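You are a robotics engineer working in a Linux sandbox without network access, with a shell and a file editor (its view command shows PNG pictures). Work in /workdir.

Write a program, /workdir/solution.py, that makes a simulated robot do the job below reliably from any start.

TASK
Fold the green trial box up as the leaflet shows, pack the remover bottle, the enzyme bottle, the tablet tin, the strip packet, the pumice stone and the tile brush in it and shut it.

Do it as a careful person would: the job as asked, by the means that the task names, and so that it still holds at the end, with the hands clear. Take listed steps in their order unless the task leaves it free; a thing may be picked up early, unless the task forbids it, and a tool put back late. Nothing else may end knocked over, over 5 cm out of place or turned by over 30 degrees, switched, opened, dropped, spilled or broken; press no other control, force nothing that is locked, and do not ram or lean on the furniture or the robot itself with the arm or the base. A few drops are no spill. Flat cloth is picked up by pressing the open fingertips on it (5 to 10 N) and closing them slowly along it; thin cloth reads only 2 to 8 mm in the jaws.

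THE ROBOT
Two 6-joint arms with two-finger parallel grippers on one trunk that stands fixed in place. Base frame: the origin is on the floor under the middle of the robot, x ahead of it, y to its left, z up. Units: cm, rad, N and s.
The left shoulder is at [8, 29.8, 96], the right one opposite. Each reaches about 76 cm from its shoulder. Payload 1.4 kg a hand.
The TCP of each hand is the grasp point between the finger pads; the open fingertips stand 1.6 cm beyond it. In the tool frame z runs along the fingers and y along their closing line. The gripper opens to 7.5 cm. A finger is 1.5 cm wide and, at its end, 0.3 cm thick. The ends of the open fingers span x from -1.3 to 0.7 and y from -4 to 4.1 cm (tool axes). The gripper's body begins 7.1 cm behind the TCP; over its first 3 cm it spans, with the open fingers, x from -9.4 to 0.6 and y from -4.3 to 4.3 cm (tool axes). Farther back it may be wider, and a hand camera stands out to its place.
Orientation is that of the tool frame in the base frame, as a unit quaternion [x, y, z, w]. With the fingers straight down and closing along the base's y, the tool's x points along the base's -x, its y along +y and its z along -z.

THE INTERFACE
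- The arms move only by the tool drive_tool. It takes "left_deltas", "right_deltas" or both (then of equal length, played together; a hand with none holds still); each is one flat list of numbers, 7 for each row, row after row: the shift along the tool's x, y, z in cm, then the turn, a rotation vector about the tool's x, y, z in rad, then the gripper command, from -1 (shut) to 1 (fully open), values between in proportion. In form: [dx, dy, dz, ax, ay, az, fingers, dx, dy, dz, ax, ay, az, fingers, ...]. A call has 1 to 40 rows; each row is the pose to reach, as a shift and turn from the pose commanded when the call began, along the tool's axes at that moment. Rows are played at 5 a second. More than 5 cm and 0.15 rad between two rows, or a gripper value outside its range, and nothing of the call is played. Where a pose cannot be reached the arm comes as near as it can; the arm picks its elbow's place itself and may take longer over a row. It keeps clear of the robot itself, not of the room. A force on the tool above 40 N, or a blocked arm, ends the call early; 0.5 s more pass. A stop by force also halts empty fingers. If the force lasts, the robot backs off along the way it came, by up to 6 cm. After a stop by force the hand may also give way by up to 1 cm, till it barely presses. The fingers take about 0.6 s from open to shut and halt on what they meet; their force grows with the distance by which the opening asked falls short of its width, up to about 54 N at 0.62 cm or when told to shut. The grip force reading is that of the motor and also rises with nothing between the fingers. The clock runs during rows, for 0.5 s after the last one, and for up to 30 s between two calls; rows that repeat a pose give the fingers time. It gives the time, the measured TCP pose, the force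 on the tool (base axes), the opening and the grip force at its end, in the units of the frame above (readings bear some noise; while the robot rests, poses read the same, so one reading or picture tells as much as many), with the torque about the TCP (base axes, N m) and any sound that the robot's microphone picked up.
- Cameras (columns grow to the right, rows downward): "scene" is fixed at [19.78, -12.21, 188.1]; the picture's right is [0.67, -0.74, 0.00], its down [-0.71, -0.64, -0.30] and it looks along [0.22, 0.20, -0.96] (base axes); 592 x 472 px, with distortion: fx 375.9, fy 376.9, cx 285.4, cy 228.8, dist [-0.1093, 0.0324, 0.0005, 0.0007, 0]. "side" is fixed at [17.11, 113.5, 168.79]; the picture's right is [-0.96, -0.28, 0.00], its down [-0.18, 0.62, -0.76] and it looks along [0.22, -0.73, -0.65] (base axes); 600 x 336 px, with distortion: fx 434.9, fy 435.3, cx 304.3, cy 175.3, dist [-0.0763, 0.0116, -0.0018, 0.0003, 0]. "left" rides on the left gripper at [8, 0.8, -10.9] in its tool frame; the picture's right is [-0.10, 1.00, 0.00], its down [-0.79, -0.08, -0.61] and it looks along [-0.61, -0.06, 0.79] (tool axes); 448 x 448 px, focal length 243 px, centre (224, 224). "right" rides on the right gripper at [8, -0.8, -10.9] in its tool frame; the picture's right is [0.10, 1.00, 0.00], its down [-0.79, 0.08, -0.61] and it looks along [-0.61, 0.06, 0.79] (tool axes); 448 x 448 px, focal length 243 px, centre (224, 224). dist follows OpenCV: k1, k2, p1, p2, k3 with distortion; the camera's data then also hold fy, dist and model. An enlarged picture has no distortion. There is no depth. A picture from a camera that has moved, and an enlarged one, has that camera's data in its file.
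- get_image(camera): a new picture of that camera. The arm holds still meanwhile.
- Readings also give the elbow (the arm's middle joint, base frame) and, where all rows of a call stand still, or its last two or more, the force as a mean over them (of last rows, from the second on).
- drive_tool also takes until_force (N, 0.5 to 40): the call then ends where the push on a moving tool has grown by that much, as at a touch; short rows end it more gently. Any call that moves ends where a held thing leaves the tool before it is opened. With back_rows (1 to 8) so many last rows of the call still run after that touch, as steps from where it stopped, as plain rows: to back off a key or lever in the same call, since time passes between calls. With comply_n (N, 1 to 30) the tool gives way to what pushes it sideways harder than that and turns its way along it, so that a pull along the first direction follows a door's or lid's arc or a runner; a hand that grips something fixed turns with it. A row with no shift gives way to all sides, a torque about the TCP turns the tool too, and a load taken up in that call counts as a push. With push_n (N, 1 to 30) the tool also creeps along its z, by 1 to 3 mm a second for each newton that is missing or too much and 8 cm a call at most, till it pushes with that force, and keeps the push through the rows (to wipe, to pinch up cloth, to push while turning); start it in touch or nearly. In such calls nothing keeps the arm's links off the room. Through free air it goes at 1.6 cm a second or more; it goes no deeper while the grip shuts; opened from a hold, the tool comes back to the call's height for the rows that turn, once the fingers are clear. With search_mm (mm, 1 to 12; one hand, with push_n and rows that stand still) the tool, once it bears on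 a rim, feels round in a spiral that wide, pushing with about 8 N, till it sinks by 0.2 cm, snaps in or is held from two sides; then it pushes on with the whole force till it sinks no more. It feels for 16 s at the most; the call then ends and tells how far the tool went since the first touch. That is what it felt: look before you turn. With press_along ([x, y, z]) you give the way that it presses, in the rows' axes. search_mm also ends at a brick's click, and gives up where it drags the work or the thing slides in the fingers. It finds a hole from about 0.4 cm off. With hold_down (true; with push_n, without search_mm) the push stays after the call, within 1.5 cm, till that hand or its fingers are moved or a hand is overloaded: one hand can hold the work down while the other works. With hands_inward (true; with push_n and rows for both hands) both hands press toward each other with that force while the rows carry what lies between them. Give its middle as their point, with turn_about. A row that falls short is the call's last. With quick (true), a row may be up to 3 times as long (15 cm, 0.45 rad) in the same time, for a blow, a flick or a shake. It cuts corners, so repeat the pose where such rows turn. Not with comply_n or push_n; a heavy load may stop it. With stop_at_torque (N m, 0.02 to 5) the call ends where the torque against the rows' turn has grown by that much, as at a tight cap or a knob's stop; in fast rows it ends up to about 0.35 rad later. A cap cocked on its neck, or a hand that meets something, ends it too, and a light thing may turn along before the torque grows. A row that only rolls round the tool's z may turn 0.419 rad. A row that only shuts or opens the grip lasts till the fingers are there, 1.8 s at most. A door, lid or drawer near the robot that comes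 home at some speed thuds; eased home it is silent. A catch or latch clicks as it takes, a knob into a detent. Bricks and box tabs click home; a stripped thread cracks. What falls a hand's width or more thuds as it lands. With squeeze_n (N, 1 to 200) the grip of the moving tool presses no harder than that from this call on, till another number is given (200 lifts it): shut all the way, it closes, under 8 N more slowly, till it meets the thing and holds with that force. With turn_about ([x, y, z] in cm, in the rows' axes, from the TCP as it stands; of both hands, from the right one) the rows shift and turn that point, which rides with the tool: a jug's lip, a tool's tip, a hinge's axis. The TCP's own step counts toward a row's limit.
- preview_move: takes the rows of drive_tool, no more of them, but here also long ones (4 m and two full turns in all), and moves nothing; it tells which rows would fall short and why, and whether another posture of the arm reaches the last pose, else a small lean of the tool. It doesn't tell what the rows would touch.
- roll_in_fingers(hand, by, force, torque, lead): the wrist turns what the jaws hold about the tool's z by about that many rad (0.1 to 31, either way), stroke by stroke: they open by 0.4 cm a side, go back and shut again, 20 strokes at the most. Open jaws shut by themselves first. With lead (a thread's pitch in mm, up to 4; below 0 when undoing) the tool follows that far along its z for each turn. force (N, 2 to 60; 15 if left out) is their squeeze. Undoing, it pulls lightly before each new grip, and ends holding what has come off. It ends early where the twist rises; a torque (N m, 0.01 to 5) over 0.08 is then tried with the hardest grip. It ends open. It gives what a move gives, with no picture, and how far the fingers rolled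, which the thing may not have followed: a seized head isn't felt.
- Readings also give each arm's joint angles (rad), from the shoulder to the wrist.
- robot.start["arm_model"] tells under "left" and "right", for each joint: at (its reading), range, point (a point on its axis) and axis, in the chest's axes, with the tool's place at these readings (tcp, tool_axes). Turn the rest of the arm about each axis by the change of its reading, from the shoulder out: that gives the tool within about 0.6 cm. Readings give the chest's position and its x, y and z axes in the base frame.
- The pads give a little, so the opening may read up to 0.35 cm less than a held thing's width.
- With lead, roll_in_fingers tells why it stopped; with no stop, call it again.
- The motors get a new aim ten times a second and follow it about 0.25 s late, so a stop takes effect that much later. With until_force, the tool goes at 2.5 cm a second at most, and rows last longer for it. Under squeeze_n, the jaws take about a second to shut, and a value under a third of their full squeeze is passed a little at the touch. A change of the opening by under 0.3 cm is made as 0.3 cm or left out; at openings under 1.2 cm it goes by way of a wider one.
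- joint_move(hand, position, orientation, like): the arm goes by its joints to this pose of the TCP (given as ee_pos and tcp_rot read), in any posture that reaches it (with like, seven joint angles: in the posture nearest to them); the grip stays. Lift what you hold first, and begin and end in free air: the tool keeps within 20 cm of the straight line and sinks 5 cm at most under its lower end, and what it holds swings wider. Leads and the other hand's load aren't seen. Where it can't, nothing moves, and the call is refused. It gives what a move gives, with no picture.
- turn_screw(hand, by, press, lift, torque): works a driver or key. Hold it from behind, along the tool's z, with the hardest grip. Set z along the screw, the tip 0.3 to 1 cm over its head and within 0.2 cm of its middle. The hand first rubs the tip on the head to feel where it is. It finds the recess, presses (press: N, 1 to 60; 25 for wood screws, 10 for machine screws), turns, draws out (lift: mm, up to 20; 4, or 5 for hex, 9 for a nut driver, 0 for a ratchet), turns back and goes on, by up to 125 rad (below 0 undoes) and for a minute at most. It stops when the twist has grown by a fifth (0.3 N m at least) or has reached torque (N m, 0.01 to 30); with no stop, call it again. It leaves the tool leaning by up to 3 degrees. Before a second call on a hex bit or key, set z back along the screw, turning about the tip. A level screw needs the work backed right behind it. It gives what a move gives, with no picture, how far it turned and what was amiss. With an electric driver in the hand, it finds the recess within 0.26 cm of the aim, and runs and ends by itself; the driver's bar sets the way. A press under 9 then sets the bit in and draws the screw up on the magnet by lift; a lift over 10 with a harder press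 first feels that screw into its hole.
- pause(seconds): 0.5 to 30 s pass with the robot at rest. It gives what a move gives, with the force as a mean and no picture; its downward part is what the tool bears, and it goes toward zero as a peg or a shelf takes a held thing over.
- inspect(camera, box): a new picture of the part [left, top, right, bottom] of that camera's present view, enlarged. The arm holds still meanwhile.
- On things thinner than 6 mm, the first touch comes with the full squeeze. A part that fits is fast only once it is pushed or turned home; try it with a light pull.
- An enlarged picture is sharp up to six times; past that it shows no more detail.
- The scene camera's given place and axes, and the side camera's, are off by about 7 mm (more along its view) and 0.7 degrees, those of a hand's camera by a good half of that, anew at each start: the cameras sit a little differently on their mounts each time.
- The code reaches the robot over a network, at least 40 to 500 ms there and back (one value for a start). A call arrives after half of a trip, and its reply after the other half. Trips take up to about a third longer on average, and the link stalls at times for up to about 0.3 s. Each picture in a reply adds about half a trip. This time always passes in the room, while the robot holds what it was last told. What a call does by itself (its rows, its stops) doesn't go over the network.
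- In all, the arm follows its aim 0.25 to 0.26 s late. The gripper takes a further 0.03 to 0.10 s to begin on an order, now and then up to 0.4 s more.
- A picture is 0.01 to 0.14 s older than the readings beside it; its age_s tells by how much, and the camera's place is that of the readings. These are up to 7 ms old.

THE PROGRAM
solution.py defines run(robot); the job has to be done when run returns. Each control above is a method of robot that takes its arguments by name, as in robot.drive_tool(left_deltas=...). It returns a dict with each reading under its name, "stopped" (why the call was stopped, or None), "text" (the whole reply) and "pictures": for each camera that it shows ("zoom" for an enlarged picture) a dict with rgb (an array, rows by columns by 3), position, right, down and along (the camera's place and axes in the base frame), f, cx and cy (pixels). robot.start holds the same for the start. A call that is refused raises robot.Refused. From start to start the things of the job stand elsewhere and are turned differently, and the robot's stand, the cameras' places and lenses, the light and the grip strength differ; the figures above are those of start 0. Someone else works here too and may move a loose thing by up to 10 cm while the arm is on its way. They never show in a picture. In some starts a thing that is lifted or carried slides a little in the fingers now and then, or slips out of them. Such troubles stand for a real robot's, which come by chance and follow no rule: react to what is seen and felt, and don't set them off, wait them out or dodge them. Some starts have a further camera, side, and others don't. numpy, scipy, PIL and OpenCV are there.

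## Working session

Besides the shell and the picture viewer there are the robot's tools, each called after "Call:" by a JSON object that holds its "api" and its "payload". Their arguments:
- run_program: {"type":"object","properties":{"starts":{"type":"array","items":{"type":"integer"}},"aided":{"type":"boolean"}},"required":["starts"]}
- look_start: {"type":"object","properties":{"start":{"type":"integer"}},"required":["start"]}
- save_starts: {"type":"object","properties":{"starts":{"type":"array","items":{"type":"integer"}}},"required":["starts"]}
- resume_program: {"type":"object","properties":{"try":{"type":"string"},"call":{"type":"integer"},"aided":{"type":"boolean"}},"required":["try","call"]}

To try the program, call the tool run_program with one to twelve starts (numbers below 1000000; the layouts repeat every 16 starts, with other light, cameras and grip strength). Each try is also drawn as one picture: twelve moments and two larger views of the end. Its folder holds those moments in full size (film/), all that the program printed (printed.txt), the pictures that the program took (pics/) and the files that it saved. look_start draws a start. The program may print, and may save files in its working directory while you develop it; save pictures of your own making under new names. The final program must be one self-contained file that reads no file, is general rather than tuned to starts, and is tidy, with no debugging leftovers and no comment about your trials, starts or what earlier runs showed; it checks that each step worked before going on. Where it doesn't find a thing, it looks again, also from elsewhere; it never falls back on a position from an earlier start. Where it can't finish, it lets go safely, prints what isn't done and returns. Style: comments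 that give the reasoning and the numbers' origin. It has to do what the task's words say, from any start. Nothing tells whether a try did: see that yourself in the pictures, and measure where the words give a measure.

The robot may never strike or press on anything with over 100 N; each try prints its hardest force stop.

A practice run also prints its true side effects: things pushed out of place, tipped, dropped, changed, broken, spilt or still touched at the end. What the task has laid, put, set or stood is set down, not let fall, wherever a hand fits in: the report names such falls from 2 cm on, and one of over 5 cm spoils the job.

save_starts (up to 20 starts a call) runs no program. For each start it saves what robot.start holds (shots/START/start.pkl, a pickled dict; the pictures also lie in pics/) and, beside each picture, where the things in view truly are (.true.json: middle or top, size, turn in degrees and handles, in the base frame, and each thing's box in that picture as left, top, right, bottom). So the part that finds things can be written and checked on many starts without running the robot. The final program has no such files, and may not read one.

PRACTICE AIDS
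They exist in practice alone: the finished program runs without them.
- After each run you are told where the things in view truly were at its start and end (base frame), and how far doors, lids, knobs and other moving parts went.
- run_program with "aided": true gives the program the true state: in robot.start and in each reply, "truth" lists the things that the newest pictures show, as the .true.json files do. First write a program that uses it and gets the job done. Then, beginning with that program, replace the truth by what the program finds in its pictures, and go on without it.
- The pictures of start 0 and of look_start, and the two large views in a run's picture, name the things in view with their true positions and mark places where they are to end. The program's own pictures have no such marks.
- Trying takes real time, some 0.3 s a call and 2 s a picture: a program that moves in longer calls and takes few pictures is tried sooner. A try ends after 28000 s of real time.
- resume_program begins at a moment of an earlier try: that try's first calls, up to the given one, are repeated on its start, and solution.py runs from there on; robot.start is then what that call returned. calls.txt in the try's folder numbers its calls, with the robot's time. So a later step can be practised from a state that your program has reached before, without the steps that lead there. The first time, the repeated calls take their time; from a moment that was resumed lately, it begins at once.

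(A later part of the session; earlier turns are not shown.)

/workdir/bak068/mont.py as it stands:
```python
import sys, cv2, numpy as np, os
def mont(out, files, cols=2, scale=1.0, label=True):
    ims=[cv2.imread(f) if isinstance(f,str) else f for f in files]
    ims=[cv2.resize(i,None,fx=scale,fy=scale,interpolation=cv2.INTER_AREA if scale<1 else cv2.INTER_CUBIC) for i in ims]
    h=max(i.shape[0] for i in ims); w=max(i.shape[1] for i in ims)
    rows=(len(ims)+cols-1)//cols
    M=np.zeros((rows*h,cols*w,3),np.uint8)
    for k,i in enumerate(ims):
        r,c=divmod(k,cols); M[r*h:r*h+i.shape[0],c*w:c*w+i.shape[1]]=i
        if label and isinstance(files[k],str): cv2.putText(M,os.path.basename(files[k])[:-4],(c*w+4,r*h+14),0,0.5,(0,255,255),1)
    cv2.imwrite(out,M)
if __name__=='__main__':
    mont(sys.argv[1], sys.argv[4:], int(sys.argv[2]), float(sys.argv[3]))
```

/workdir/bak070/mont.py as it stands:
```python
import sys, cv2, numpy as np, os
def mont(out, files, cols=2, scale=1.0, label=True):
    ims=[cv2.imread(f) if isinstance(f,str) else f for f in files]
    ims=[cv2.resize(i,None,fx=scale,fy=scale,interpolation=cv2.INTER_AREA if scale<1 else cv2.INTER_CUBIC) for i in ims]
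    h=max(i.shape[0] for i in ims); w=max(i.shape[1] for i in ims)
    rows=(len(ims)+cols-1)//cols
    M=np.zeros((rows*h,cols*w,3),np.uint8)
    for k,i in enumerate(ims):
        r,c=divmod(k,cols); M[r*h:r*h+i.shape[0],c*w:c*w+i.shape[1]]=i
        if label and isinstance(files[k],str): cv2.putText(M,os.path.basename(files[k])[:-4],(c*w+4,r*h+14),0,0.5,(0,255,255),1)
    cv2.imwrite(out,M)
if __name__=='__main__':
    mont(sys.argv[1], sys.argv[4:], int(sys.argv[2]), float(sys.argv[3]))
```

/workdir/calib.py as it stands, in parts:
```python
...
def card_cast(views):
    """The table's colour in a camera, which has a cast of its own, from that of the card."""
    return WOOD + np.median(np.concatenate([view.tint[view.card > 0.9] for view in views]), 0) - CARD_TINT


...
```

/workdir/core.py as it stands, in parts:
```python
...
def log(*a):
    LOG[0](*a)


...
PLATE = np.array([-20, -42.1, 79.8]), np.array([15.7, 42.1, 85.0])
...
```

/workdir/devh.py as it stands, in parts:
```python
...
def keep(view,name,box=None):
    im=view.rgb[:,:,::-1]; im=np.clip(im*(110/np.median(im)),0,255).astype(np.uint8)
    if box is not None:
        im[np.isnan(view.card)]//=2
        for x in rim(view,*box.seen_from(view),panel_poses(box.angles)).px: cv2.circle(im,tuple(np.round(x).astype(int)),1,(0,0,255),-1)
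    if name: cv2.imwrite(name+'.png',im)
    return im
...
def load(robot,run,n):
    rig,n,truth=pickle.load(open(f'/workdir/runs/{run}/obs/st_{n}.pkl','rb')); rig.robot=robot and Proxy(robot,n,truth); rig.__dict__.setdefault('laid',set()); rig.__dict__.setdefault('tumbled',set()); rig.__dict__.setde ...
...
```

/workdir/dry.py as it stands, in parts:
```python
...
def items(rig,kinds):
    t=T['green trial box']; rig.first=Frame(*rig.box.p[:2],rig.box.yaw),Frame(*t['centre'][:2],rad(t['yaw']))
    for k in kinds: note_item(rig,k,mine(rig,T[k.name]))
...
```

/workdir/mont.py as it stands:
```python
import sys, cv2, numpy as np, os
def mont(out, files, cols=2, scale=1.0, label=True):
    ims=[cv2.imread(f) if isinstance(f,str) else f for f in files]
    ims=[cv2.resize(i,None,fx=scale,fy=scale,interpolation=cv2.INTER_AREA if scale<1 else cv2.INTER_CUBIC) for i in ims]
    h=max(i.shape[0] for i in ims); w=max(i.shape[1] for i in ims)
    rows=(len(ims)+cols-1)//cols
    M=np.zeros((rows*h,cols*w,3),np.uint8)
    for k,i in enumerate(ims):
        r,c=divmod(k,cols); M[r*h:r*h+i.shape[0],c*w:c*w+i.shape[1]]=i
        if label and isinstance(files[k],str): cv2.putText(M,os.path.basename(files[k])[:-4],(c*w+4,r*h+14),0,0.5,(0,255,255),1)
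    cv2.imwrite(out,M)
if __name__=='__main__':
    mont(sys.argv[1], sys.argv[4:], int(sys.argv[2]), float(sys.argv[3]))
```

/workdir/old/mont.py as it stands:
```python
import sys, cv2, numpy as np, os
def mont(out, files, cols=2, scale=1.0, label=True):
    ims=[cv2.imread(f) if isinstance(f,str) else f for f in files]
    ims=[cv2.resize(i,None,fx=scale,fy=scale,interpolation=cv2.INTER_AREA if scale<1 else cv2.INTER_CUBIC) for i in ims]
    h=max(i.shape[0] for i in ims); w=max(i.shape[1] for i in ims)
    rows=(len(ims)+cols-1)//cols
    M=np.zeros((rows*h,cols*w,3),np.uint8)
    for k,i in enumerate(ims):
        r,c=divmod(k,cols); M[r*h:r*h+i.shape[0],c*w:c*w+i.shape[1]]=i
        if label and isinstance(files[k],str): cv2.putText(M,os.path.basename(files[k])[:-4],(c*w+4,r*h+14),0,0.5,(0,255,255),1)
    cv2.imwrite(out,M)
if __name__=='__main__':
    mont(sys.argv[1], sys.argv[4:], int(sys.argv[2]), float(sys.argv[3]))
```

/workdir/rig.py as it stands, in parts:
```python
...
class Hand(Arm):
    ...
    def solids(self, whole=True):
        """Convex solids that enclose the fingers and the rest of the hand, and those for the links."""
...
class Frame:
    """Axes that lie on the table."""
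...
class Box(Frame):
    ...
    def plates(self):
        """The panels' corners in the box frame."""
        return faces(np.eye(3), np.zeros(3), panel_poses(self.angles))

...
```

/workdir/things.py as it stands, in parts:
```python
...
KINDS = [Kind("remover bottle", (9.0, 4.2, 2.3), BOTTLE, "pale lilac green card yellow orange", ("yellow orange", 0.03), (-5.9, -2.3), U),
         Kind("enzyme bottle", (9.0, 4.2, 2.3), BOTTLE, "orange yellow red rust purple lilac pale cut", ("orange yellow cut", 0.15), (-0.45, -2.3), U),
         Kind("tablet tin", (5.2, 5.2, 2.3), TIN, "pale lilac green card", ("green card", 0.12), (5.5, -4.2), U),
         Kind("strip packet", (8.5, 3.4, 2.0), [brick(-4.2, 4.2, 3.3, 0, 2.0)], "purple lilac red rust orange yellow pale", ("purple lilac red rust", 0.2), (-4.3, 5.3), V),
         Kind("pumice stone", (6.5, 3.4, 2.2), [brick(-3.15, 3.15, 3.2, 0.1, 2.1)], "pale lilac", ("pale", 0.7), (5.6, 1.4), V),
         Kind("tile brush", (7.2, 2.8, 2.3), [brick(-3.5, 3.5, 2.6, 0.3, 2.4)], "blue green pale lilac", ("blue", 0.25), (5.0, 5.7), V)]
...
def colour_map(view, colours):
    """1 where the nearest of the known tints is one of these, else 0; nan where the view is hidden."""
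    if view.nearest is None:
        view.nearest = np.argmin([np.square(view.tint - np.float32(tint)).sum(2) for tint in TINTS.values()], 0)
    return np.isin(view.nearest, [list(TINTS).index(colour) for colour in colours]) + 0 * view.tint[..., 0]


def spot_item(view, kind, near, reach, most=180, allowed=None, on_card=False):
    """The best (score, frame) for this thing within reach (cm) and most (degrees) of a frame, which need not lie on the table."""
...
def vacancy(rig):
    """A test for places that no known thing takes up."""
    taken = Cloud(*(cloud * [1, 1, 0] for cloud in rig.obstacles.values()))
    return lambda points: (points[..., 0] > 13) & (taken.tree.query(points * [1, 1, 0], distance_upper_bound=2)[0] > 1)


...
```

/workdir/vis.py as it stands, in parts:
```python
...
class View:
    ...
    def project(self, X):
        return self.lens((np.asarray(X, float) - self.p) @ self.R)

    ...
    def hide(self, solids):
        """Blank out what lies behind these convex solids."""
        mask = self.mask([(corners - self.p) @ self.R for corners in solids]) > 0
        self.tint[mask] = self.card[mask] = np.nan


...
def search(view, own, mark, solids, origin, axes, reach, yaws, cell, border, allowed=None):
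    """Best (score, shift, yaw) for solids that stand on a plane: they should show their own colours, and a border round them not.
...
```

```bash
cd /workdir; cat > rp.py <<'EOF'
import sys,json; sys.path.insert(0,'/workdir')
import os; os.chdir('/tmp')
from devh import *
import glob
def pic(run,name):
    d=json.load(open(f'/workdir/runs/{run}/pics/{name}.json')); d['rgb']=cv2.imread(f'/workdir/runs/{run}/pics/{name}.png')[:,:,::-1]; return d
EOF
cat > /tmp/t1.py <<'EOF'
import sys; sys.path.insert(0,'/workdir')
from rp import *
print([l for l in open('/workdir/runs/070_start135/log.txt') if 'STEP' in l][:3])
n=int(re.search(r'@(\d+)',[l for l in open('/workdir/runs/070_start135/log.txt') if 'stage 1' in l][0])[1])
rig=load(None,'070_start135',n)
print(rig.wood, {k:v.p for k,v in rig.items.items()})
kind=KINDS[4]
rig.obstacles.pop(kind.name)
for name,side in (('079_zoom',1),('080_zoom',-1),('081_zoom',1),('082_zoom',-1),('465_zoom',1),('466_zoom',-1),('474_zoom',1),('475_zoom',-1)):
    v=View(pic('071_start151',name))
    v=View(pic('071_start151',name),card_cast([v]))
    v.hide([np.array(list(product(*zip(*PLATE)))), *(solid for hand in rig.hands.values() for solid in hand.solids(True))])
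    v.hide([rig.obstacles["leaflet"], *(plate @ rig.box.R.T + rig.box.p for plate in rig.box.plates())])
    s,it=spot_item(v,kind,Frame(47,30*side),35,allowed=vacancy(rig))
    print(name,round(s,2),it.p[:2],np.degrees(it.yaw))
    im=keep(v,None); own=colour_map(v,kind.colours.split()); im[np.isnan(own)]//=3; im[own==1]=(0,0,255)
    cv2.circle(im,tuple(v.project(it.p).astype(int)),12,(255,255,0),2); cv2.imwrite(f'/tmp/m_{name}.png',im)
EOF
python /tmp/t1.py; python mont.py /tmp/a.png 3 0.9 /tmp/m_079_zoom.png /tmp/m_080_zoom.png /tmp/m_081_zoom.png /tmp/m_082_zoom.png /tmp/m_465_zoom.png /tmp/m_466_zoom.png
```

```text
['STEP == stage 0 @0 t0 21:12\n', 'STEP == stage 1 @63 t155 21:20\n', 'STEP put the enzyme bottle aside @63 t155 21:28\n']
{'scene': array([-0.09, -0.36]), 'side': array([-0.06, -0.3 ]), 'left': array([-0.1, -0.4]), 'right': array([-0.11, -0.39])} {'strip packet': array([41.87, 48.42, 74.  ]), 'pumice stone': array([30.06, 58.04, 74.  ]), 'tile brush': array([43.39, 37.62, 74.  ]), 'remover bottle': array([ 28.27, -26.24,  74.  ]), 'enzyme bottle': array([ 50.66, -18.51,  74.  ]), 'tablet tin': array([ 39.6, -28. ,  74. ])}
079_zoom 0.76 [69.6 36.9] -181.0
080_zoom 0.4 [ 40.11 -24.46] -59.499999999999986
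081_zoom 0.47 [13.2 65.5] -91.0
082_zoom 0.27 [ 25.37 -25.25] -107.99999999999999
465_zoom 0.75 [69.6 36.9] -181.0
466_zoom 0.68 [ 72.49 -52.9 ] -169.50000000000003
474_zoom 0.76 [69.6 36.9] -181.0
475_zoom 0.66 [ 72.38 -52.86] -173.5
```

View /tmp/a.png

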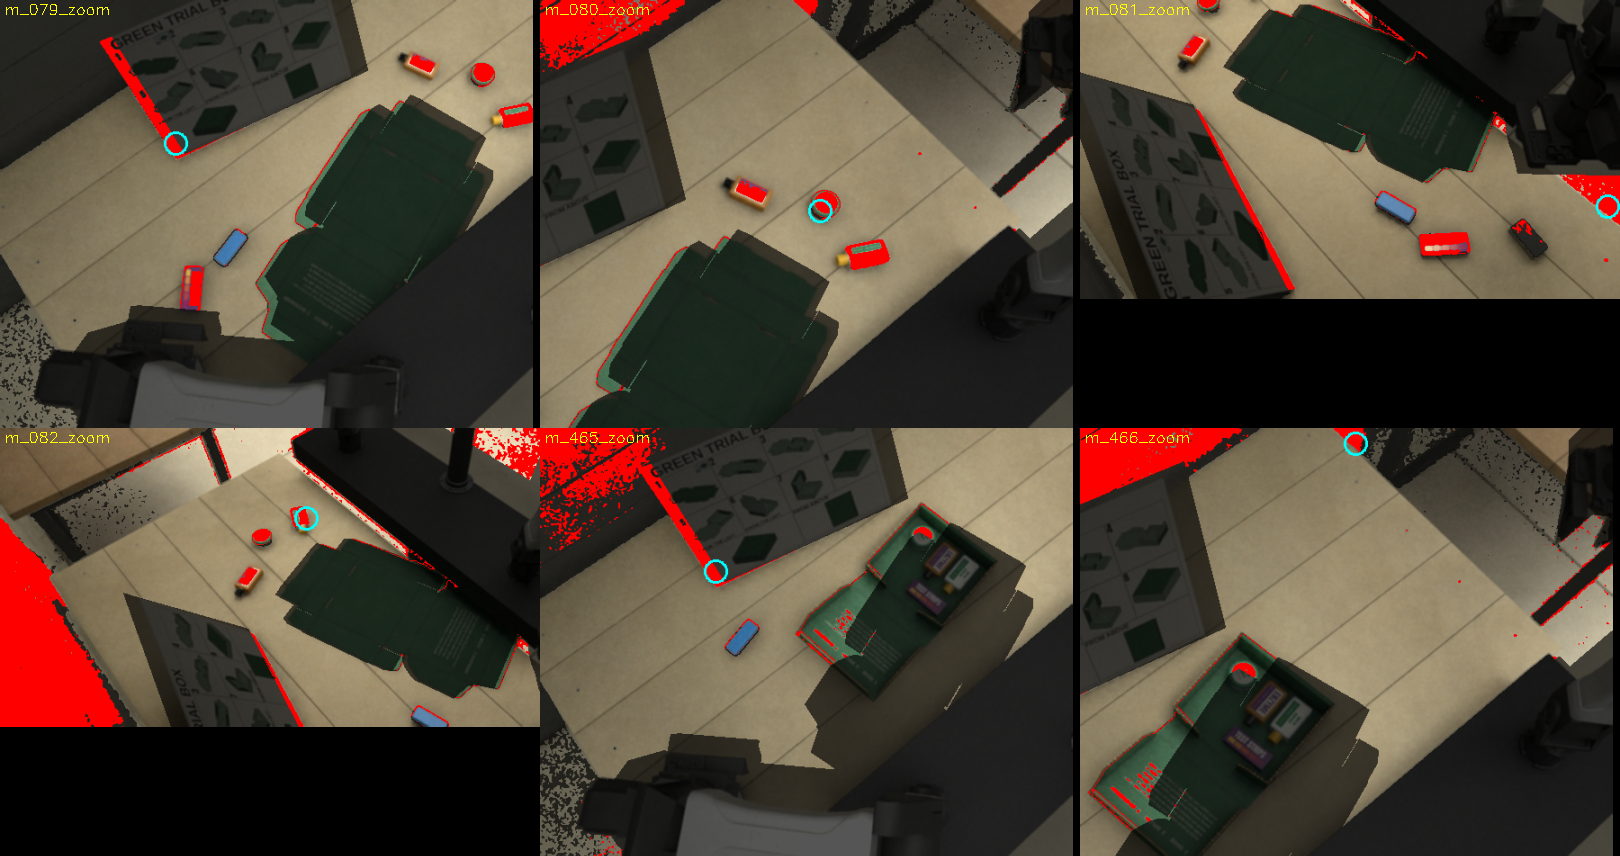

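```bash
cd /workdir; P=runs/071_start151/pics; python mont.py /tmp/a.png 5 0.7 $P/085_left.png $P/088_left.png $P/090_left.png $P/093_left.png $P/096_right.png $P/098_right.png $P/101_left.png $P/105_left.png $P/109_right.png $P/111_right.png; for n in 090_left 093_left 101_left 105_left 463_left; do cat $P/$n.json; echo; done
```

```text
{"position": [27.11, 45.35, 109.85], "right": [-0.7756, -0.6286, -0.0576], "down": [-0.602, 0.7092, 0.3671], "along": [-0.1898, 0.3194, -0.9284], "f": 243.3, "cx": 224.0, "cy": 224.0, "age_s": 0.036}
{"position": [28.64, 21.71, 110.23], "right": [-0.993, 0.097, -0.066], "down": [0.0689, 0.9374, 0.3414], "along": [0.095, 0.3346, -0.9376], "f": 243.3, "cx": 224.0, "cy": 224.0, "age_s": 0.026}
{"position": [55.37, 45.17, 109.61], "right": [-0.7711, -0.6326, -0.0719], "down": [-0.6157, 0.7122, 0.3371], "along": [-0.162, 0.3043, -0.9387], "f": 243.3, "cx": 224.0, "cy": 224.0, "age_s": 0.039}
{"position": [56.24, 16.2, 110.63], "right": [0.6338, -0.7735, -0.0013], "down": [-0.7398, -0.6067, 0.2909], "along": [-0.2257, -0.1834, -0.9568], "f": 243.3, "cx": 224.0, "cy": 224.0, "age_s": 0.028}
{"position": [10.93, 46.42, 91.95], "right": [-0.9884, 0.1401, 0.0592], "down": [0.1451, 0.7526, 0.6422], "along": [0.0455, 0.6434, -0.7642], "f": 243.3, "cx": 224.0, "cy": 224.0, "age_s": 0.052}
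```

View /tmp/a.png

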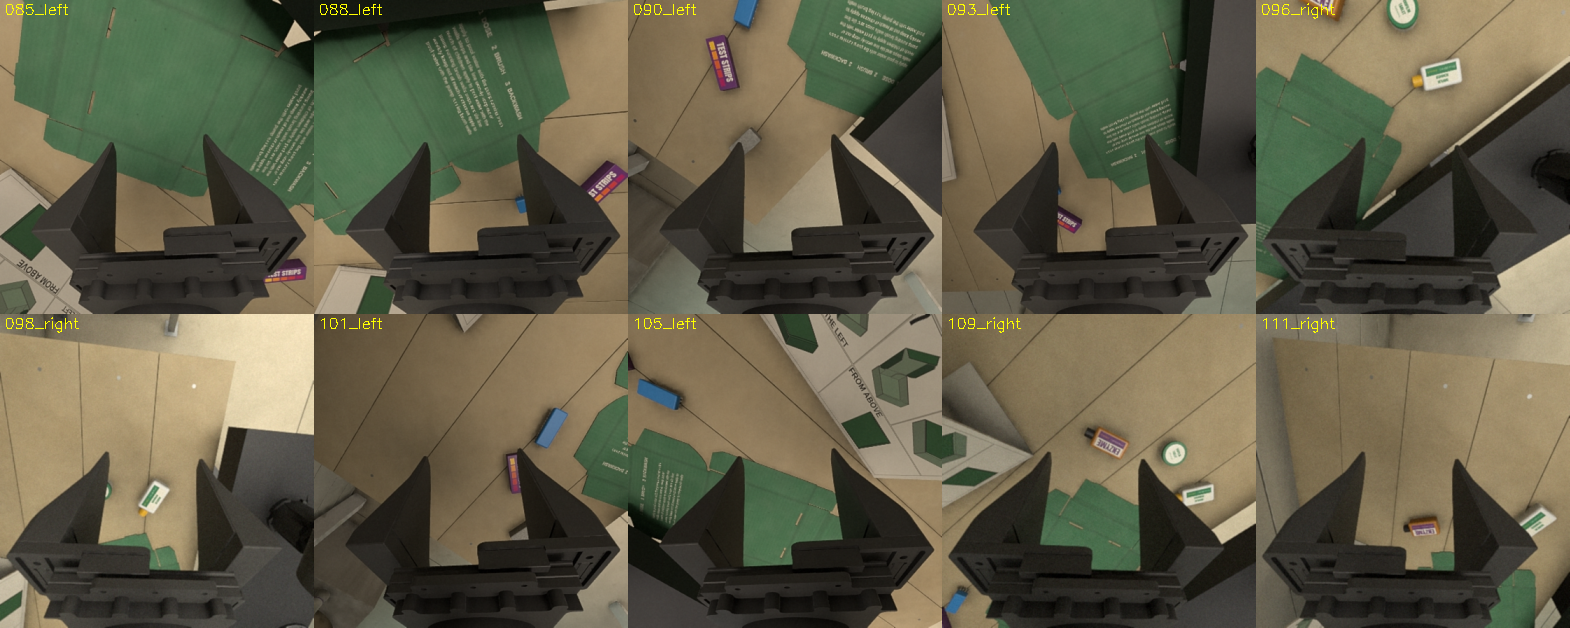

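```bash
cd /workdir; grep -h "STOP.*out of reach" runs/069_*/log.txt runs/070_*/log.txt | cut -c1-420 | head -12; grep -c "STOP.*out of reach" runs/069_*/log.txt runs/070_*/log.txt | grep -v ":0"; P=runs/071_start150/pics; ls $P | grep -v json | awk -F_ '$1>=225 && $1<=290' | tr '\n' ' '; sed -n '236,262p' runs/071_start150/calls.txt | tr '\n' ';'
```

```text
STOP None ["left hand out of reach, approached as far as the arm can: row 11 (row 11: the arm would meet the robot's body; short by 1.2 cm and 0.017 rad)"] [('left', array([0.3, 1. , 1.6]), np.float64(49.1), np.float64(3.3)), ('right', array([ 1.9, -0.1,  0.6]), np.float64(49.1), np.float64(4.1))]
STOP None ["left hand out of reach, approached as far as the arm can: row 11 (row 11: the arm would meet the robot's body; short by 1.0 cm and 0.017 rad)"] [('left', array([0.9, 0.8, 0.8]), np.float64(49.2), np.float64(3.3)), ('right', array([-1.2,  0.6, -0.8]), np.float64(49.2), np.float64(4.1))]
STOP None ['right hand out of reach, approached as far as the arm can: row 11 (row 11: the arm would meet the other arm; short by 0.5 cm and 0.017 rad)'] [('left', array([ 6.4,  1.4, 25.6]), np.float64(4.5), np.float64(4.7)), ('right', array([-14.2,   1.6,  -0.1]), np.float64(4.5), np.float64(6.2))]
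STOP None ['right hand out of reach, approached as far as the arm can: row 1 (row 1: the arm would meet the other arm; short by 1.9 cm and 0.035 rad)'] [('left', array([ 6.5, -0.2, 24.5]), np.float64(4.1), np.float64(4.7)), ('right', array([-13.6,  -0.3,  -1.2]), np.float64(4.1), np.float64(5.9))]
STOP None ['right hand out of reach, approached as far as the arm can: row 13 (row 13: the arm would meet the other arm; short by 1.7 cm and 0.052 rad)'] [('left', array([ 5.8, -1.6, 25.5]), np.float64(4.2), np.float64(4.9)), ('right', array([ 1.1,  1. , -0.7]), np.float64(4.2), np.float64(5.9))]
STOP None ['right hand out of reach, approached as far as the arm can: row 11 (row 11: the arm would meet the other arm; short by 0.4 cm and 0.0 rad)'] [('left', array([ 5.6,  0.8, 24.8]), np.float64(4.7), np.float64(4.9)), ('right', array([-16.1,   1.3,   0.2]), np.float64(4.7), np.float64(6.2))]
STOP None ['right hand out of reach, approached as far as the arm can: row 1 (row 1: the arm would meet the other arm; short by 1.9 cm and 0.035 rad)'] [('left', array([ 5.8,  0.1, 25.1]), np.float64(4.2), np.float64(4.9)), ('right', array([-13.7,   1.6,   0.4]), np.float64(4.2), np.float64(5.9))]
STOP None ["right hand out of reach, approached as far as the arm can: row 1 (row 1: the arm would meet the robot's body; short by 0.8 cm and 0.0 rad)"] [('left', array([-0.1,  0.1,  0.7]), np.float64(51.8), np.float64(4.1)), ('right', array([ 0.3, -0.9,  0.6]), np.float64(51.8), np.float64(0.1))]
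STOP None ["right hand out of reach, approached as far as the arm can: row 1 (row 1: the arm would meet the robot's body; short by 0.5 cm and 0.017 rad)"] [('left', array([ 0.5, -0.7, -0.5]), np.float64(51.7), np.float64(4.1)), ('right', array([-0.1, -0.6, -0.1]), np.float64(51.7), np.float64(0.1))]
STOP None ["right hand out of reach, approached as far as the arm can: row 2 (row 2: the arm would meet the robot's body; short by 1.1 cm and 0.017 rad)"] [('left', array([ 0.1, -0.2, -0.1]), np.float64(52.4), np.float64(4.1)), ('right', array([-0.2, -0.4,  0.3]), np.float64(52.4), np.float64(0.2))]
STOP None ['right hand out of reach, approached as far as the arm can: row 2 (row 2: joint 4 at its end (1 is at the shoulder); short by 0.3 cm and 0.0 rad)'] [('left', array([-1.1,  1.2,  0.7]), np.float64(52.1), np.float64(4.0)), ('right', array([-0.6,  0.6, -0.6]), np.float64(52.1), np.float64(-1.7))]
STOP None ["right hand out of reach, approached as far as the arm can: row 28 (row 28: the arm would meet the robot's body; short by 0.3 cm and 0.017 rad)"] [('left', array([ 1. ,  0.2, -0.3]), np.float64(51.9), np.float64(4.0)), ('right', array([-0.4,  0.3,  0.6]), np.float64(51.9), np.float64(0.3))]
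runs/069_start116/log.txt:2
runs/069_start117/log.txt:2
runs/070_start133/log.txt:3
runs/070_start138/log.txt:5
225_zoom.png 226_left.png 232_zoom.png 233_left.png 238_zoom.png 239_left.png 244_zoom.png 245_left.png 247_left.png 249_zoom.png 250_left.png 254_zoom.png 255_left.png 258_left.png 260_zoom.png 261_left.png 265_zoom.png 266_left.png 268_left.png 270_zoom.png 271_left.png 276_zoom.png 277_left.png 279_left.png 281_zoom.png 282_left.png 286_zoom.png 287_left.png 289_left.png 236 634.3 s drive_tool;237 637.9 s drive_tool;238 638.0 s inspect;239 638.4 s get_image;240 641.7 s drive_tool;241 641.9 s get_image;242 645.8 s drive_tool;243 646.0 s inspect;244 646.3 s get_image;245 649.0 s drive_tool;246 655.1 s drive_tool;247 658.6 s drive_tool;248 658.8 s inspect;249 659.2 s get_image;250 662.5 s drive_tool;251 662.7 s get_image;252 666.1 s drive_tool;253 669.0 s drive_tool;254 675.7 s drive_tool;255 680.7 s drive_tool;256 686.0 s drive_tool;257 689.1 s drive_tool;258 695.9 s drive_tool;259 696.1 s inspect;260 696.4 s get_image;261 699.1 s drive_tool;262 705.2 s drive_tool;
```

```bash
cd /workdir; P=runs/071_start150/pics; python mont.py /tmp/a.png 4 0.9 $(ls $P/*.png | awk -F/ '{split($NF,a,"_"); if (a[1]+0>=228 && a[1]+0<=262) print}' | head -12)
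```

```text
(no output)
```

View /tmp/a.png

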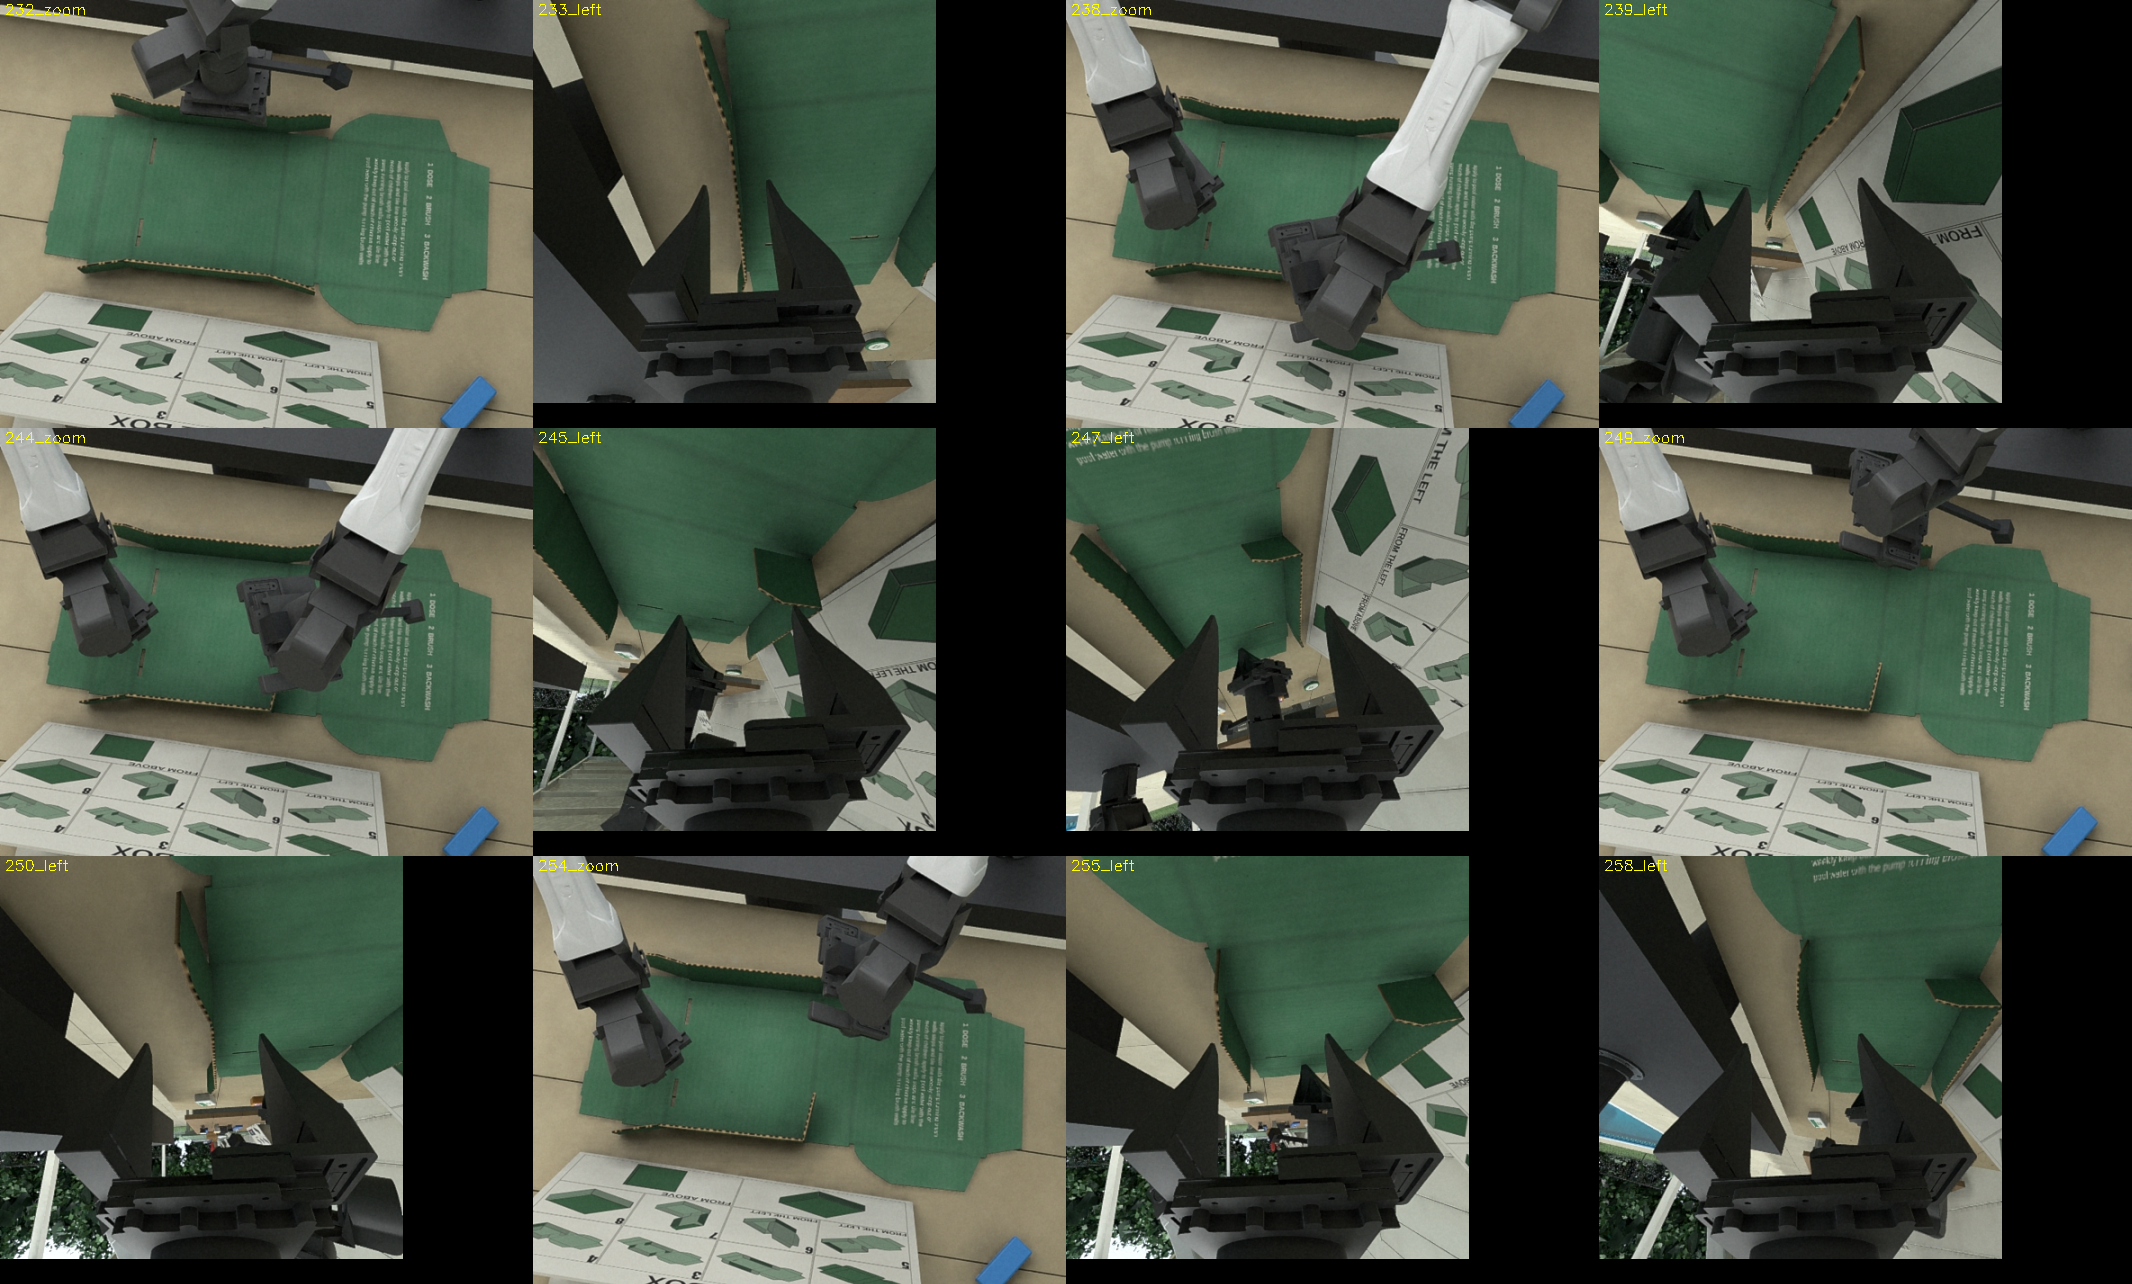

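```bash
cd /workdir; for r in runs/069_start1{18,15,26,27,22,14,23} runs/070_start1*; do echo $r $(grep -A4 "PLAN fold the near back ear" $r/log.txt | grep -v observe | cut -c1-170 | tr '\n' '|') $(grep -A8 "PLAN fold the near back ear" $r/log.txt | grep "^  at"); done; ls runs/071_start150 | head; P=runs/071_start150/pics; cat $P/250_left.json; echo; cat $P/261_left.json; echo;  cat $P/271_left.json; echo; cat $P/282_left.json
```

```text
runs/069_start118 PLAN fold the near back ear -3.9 1.3|ear near back ear [ 0.07 0.87 -0.5 ] [ 0.12 -0.5 -0.86] [0, 0, np.float64(0.07)]| [189 t459] est [38.65 1.24] 3.5 {} err None TRUE | at [-0.5 0.06 -0.37] [-0.56 1.44 1.09]| at [-0.5 0.06 -0.37] [-0.56 1.44 1.09]
runs/069_start115 PLAN fold the near back ear -3.0 1.3|ear near back ear [ 0.36 0.79 -0.5 ] [-0.06 -0.51 -0.86] [np.float64(0.07), 0, 0]| [176 t444] est [38.33 0.15] 3.3 {} err None TRUE | at [-0.53 0.23 -0.12] [-0.81 1.62 1.07]| at [-0.53 0.23 -0.12] [-0.81 1.62 1.07]
runs/069_start126 PLAN fold the near back ear -2.7 1.9|ear near back ear [ 0.36 0.79 -0.5 ] [-0.06 -0.51 -0.86] [np.float64(0.07), 0, 0]| [176 t482] est [39.76 -0.12] 3.7 {} err None TRUE | at [-0.61 0.16 -0.15] [-0.97 1.74 1.23]| at [-0.61 0.16 -0.15] [-0.97 1.74 1.23]
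runs/069_start127 PLAN fold the near back ear -2.7 1.5|ear near back ear [ 0.36 0.79 -0.5 ] [-0.06 -0.51 -0.86] [np.float64(0.07), 0, 0]| [175 t481] est [38.47 0.54] 4.1 {} err None TRUE | at [-0.54 0.19 -0.16] [-0.94 1.98 1.15]| at [-0.54 0.19 -0.16] [-0.94 1.98 1.15]
runs/069_start122 PLAN fold the near back ear -4.4 1.0|ear near back ear [ 0.07 0.87 -0.5 ] [ 0.12 -0.5 -0.86] [0, 0, np.float64(0.07)]| [193 t526] est [36.49 -1. ] 2.9 {} err None TRUE | at [-0.55 0.11 -0.32] [-0.59 1.94 1.24]| at [-0.55 0.11 -0.32] [-0.59 1.94 1.24]
runs/069_start114 PLAN fold the near back ear -2.7 1.6|ear near back ear [ 0.36 0.79 -0.5 ] [-0.06 -0.51 -0.86] [np.float64(0.07), 0, 0]| [191 t500] est [38.59 -1.28] 3.7 {} err None TRUE | at [-0.55 0.33 -0.08] [-0.79 1.77 1.07]| at [-0.55 0.33 -0.08] [-0.79 1.77 1.07]
runs/069_start123 PLAN fold the near back ear -2.7 1.8|ear near back ear [ 0.36 0.79 -0.5 ] [-0.06 -0.51 -0.86] [np.float64(0.07), 0, 0]| [183 t522] est [39.36 -0.67] 4.1 {} err None TRUE | at [-0.61 0.29 -0.09] [-0.82 1.76 1.07]| at [-0.61 0.29 -0.09] [-0.82 1.76 1.07]
runs/070_start128
runs/070_start129 PLAN fold the near back ear -2.7 1.9|ear near back ear [ 0.36 0.79 -0.5 ] [-0.06 -0.51 -0.86] [np.float64(0.07), 0, 0]| [179 t515] est [39.86 0.81] 3.5 {} err None TRUE | at [-0.69 0.32 -0.2 ] [-0.84 1.91 1.25]| at [-0.69 0.32 -0.2 ] [-0.84 1.91 1.25]
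runs/070_start130 PLAN fold the near back ear -2.7 1.9|ear near back ear [ 0.36 0.79 -0.5 ] [-0.06 -0.51 -0.86] [np.float64(0.07), 0, 0]| [224 t633] est [40.14 -0.34] 4.3 {} err None TRUE | at [-0.5 0.27 -0.12] [-0.5 1.64 0.96]| at [-0.5 0.27 -0.12] [-0.5 1.64 0.96]
runs/070_start132 PLAN fold the near back ear -2.7 1.9|ear near back ear [ 0.36 0.79 -0.5 ] [-0.06 -0.51 -0.86] [np.float64(0.07), 0, 0]| [197 t499] est [39.82 -0.23] 2.6 {} err None TRUE | at [-0.7 0.23 -0.13] [-0.82 1.96 1.21]| at [-0.7 0.23 -0.13] [-0.82 1.96 1.21]
runs/070_start133 PLAN fold the near back ear -2.7 1.9|ear near back ear [ 0.36 0.79 -0.5 ] [-0.06 -0.51 -0.86] [np.float64(0.07), 0, 0]| [209 t614] est [38.87 -0.34] 2.9 {} err None TRUE | at [-0.51 0.05 -0.2 ] [-0.9 1.63 1.09]| at [-0.51 0.05 -0.2 ] [-0.9 1.63 1.09]
runs/070_start135 PLAN fold the near back ear -2.7 1.8|ear near back ear [ 0.36 0.79 -0.5 ] [-0.06 -0.51 -0.86] [np.float64(0.07), 0, 0]| [254 t802] est [39.6 -0.01] 2.6 {} err None TRUE | at [-0.39 0.34 -0.29] [-0.81 1.82 1.34]| at [-0.39 0.34 -0.29] [-0.81 1.82 1.34]
runs/070_start136 PLAN fold the near back ear -2.7 1.8|ear near back ear [ 0.36 0.79 -0.5 ] [-0.06 -0.51 -0.86] [np.float64(0.07), 0, 0]| [171 t451] est [39.41 -0.5 ] 3.3 {} err None TRUE | at [-0.53 0.42 -0.27] [-0.99 1.79 1.11]| at [-0.53 0.42 -0.27] [-0.99 1.79 1.11]
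runs/070_start137 PLAN fold the near back ear -2.7 1.7|ear near back ear [ 0.36 0.79 -0.5 ] [-0.06 -0.51 -0.86] [np.float64(0.07), 0, 0]| [215 t624] est [39.09 1.25] 3.9 {} err None TRUE | at [-0.55 0.2 -0.08] [-0.67 1.83 0.97]| at [-0.55 0.2 -0.08] [-0.67 1.83 0.97]
runs/070_start138 PLAN fold the near back ear -3.8 1.4|ear near back ear [ 0.07 0.87 -0.5 ] [ 0.12 -0.5 -0.86] [0, 0, np.float64(0.07)]| [242 t714] est [38. -0.28] 2.7 {} err None TRUE | at [-0.28 0.36 -0.3 ] [-0.91 1.68 1.05]| at [-0.28 0.36 -0.3 ] [-0.91 1.68 1.05]
runs/070_start140 PLAN fold the near back ear -2.7 1.8|ear near back ear [ 0.36 0.79 -0.5 ] [-0.06 -0.51 -0.86] [np.float64(0.07), 0, 0]| [163 t450] est [39.08 -0.01] 2.3 {} err None TRUE | at [-0.38 0.16 -0.06] [-0.74 1.64 1.25]| at [-0.38 0.16 -0.06] [-0.74 1.64 1.25]
runs/070_start141 PLAN fold the near back ear -2.7 1.8|ear near back ear [ 0.36 0.79 -0.5 ] [-0.06 -0.51 -0.86] [np.float64(0.07), 0, 0]| [151 t466] est [38.55 0.7 ] 2.2 {} err None TRUE | at [-0.69 0.44 -0.17] [-1.04 2.1 0.93]| at [-0.69 0.44 -0.17] [-1.04 2.1 0.93]
runs/070_start143 PLAN fold the near back ear -2.7 1.5|ear near back ear [ 0.36 0.79 -0.5 ] [-0.06 -0.51 -0.86] [np.float64(0.07), 0, 0]| [175 t488] est [38.04 0.73] 3.0 {} err None TRUE | at [-0.56 0.5 -0.18] [-0.93 2.22 0.86]| at [-0.56 0.5 -0.18] [-0.93 2.22 0.86]
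calls.txt
film
film.png
pics
printed.txt
solution.py
{"position": [26.12, 19.75, 87.81], "right": [0.9889, -0.0649, 0.1337], "down": [-0.1482, -0.3587, 0.9216], "along": [-0.0118, -0.9312, -0.3644], "f": 243.3, "cx": 224.0, "cy": 224.0, "age_s": 0.051}
{"position": [25.91, 19.73, 87.84], "right": [0.9888, -0.0667, 0.1332], "down": [-0.1482, -0.3563, 0.9225], "along": [-0.0141, -0.932, -0.3623], "f": 243.3, "cx": 224.0, "cy": 224.0, "age_s": 0.05}
{"position": [25.94, 19.61, 87.77], "right": [0.9889, -0.0686, 0.1321], "down": [-0.1479, -0.3552, 0.923], "along": [-0.0164, -0.9323, -0.3614], "f": 243.3, "cx": 224.0, "cy": 224.0, "age_s": 0.029}
{"position": [25.93, 19.68, 87.81], "right": [0.9885, -0.0672, 0.1351], "down": [-0.1503, -0.3579, 0.9216], "along": [-0.0136, -0.9313, -0.3639], "f": 243.3, "cx": 224.0, "cy": 224.0, "age_s": 0.051}
```

```bash
cd /workdir; awk 'NR>=205 && NR<=300 {printf "%s:%s%.1f ", $1, substr($4,1,1), $2-p} {p=$2}' runs/071_start150/calls.txt; echo; P=runs/071_start150/pics; python mont.py /tmp/a.png 3 1.2 $P/250_left.png $P/255_left.png $P/261_left.png $P/266_left.png $P/271_left.png $P/277_left.png
```

```text
205:d2.8 206:d6.1 207:d2.9 208:i0.2 209:g0.4 210:d2.6 211:g0.2 212:d3.8 213:i0.2 214:g0.3 215:d2.7 216:d6.1 217:d3.5 218:i0.2 219:g0.4 220:d3.3 221:g0.2 222:d4.0 223:i0.2 224:g0.4 225:d2.7 226:d6.2 227:d3.5 228:i0.2 229:g0.3 230:d3.4 231:g0.2 232:d4.1 233:i0.2 234:g0.3 235:d2.8 236:d6.1 237:d3.6 238:i0.1 239:g0.4 240:d3.3 241:g0.2 242:d3.9 243:i0.2 244:g0.3 245:d2.7 246:d6.1 247:d3.5 248:i0.2 249:g0.4 250:d3.3 251:g0.2 252:d3.4 253:d2.9 254:d6.7 255:d5.0 256:d5.3 257:d3.1 258:d6.8 259:i0.2 260:g0.3 261:d2.7 262:d6.1 263:d3.5 264:i0.2 265:g0.3 266:d3.3 267:g0.3 268:d4.0 269:i0.2 270:g0.3 271:d2.7 272:d6.2 273:d3.5 274:i0.2 275:g0.3 276:d3.3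 277:g0.2 278:d3.9 279:i0.2 280:g0.3 281:d2.7 282:d6.1 283:d3.5 284:i0.2 285:g0.4 286:d3.3 287:g0.2 288:d4.2 289:i0.2 290:g0.3 291:d2.7 292:d6.2 293:d3.5 294:i0.2 295:g0.3 296:d3.3 297:g0.2 298:d3.6 299:d3.0 300:d6.7 
```

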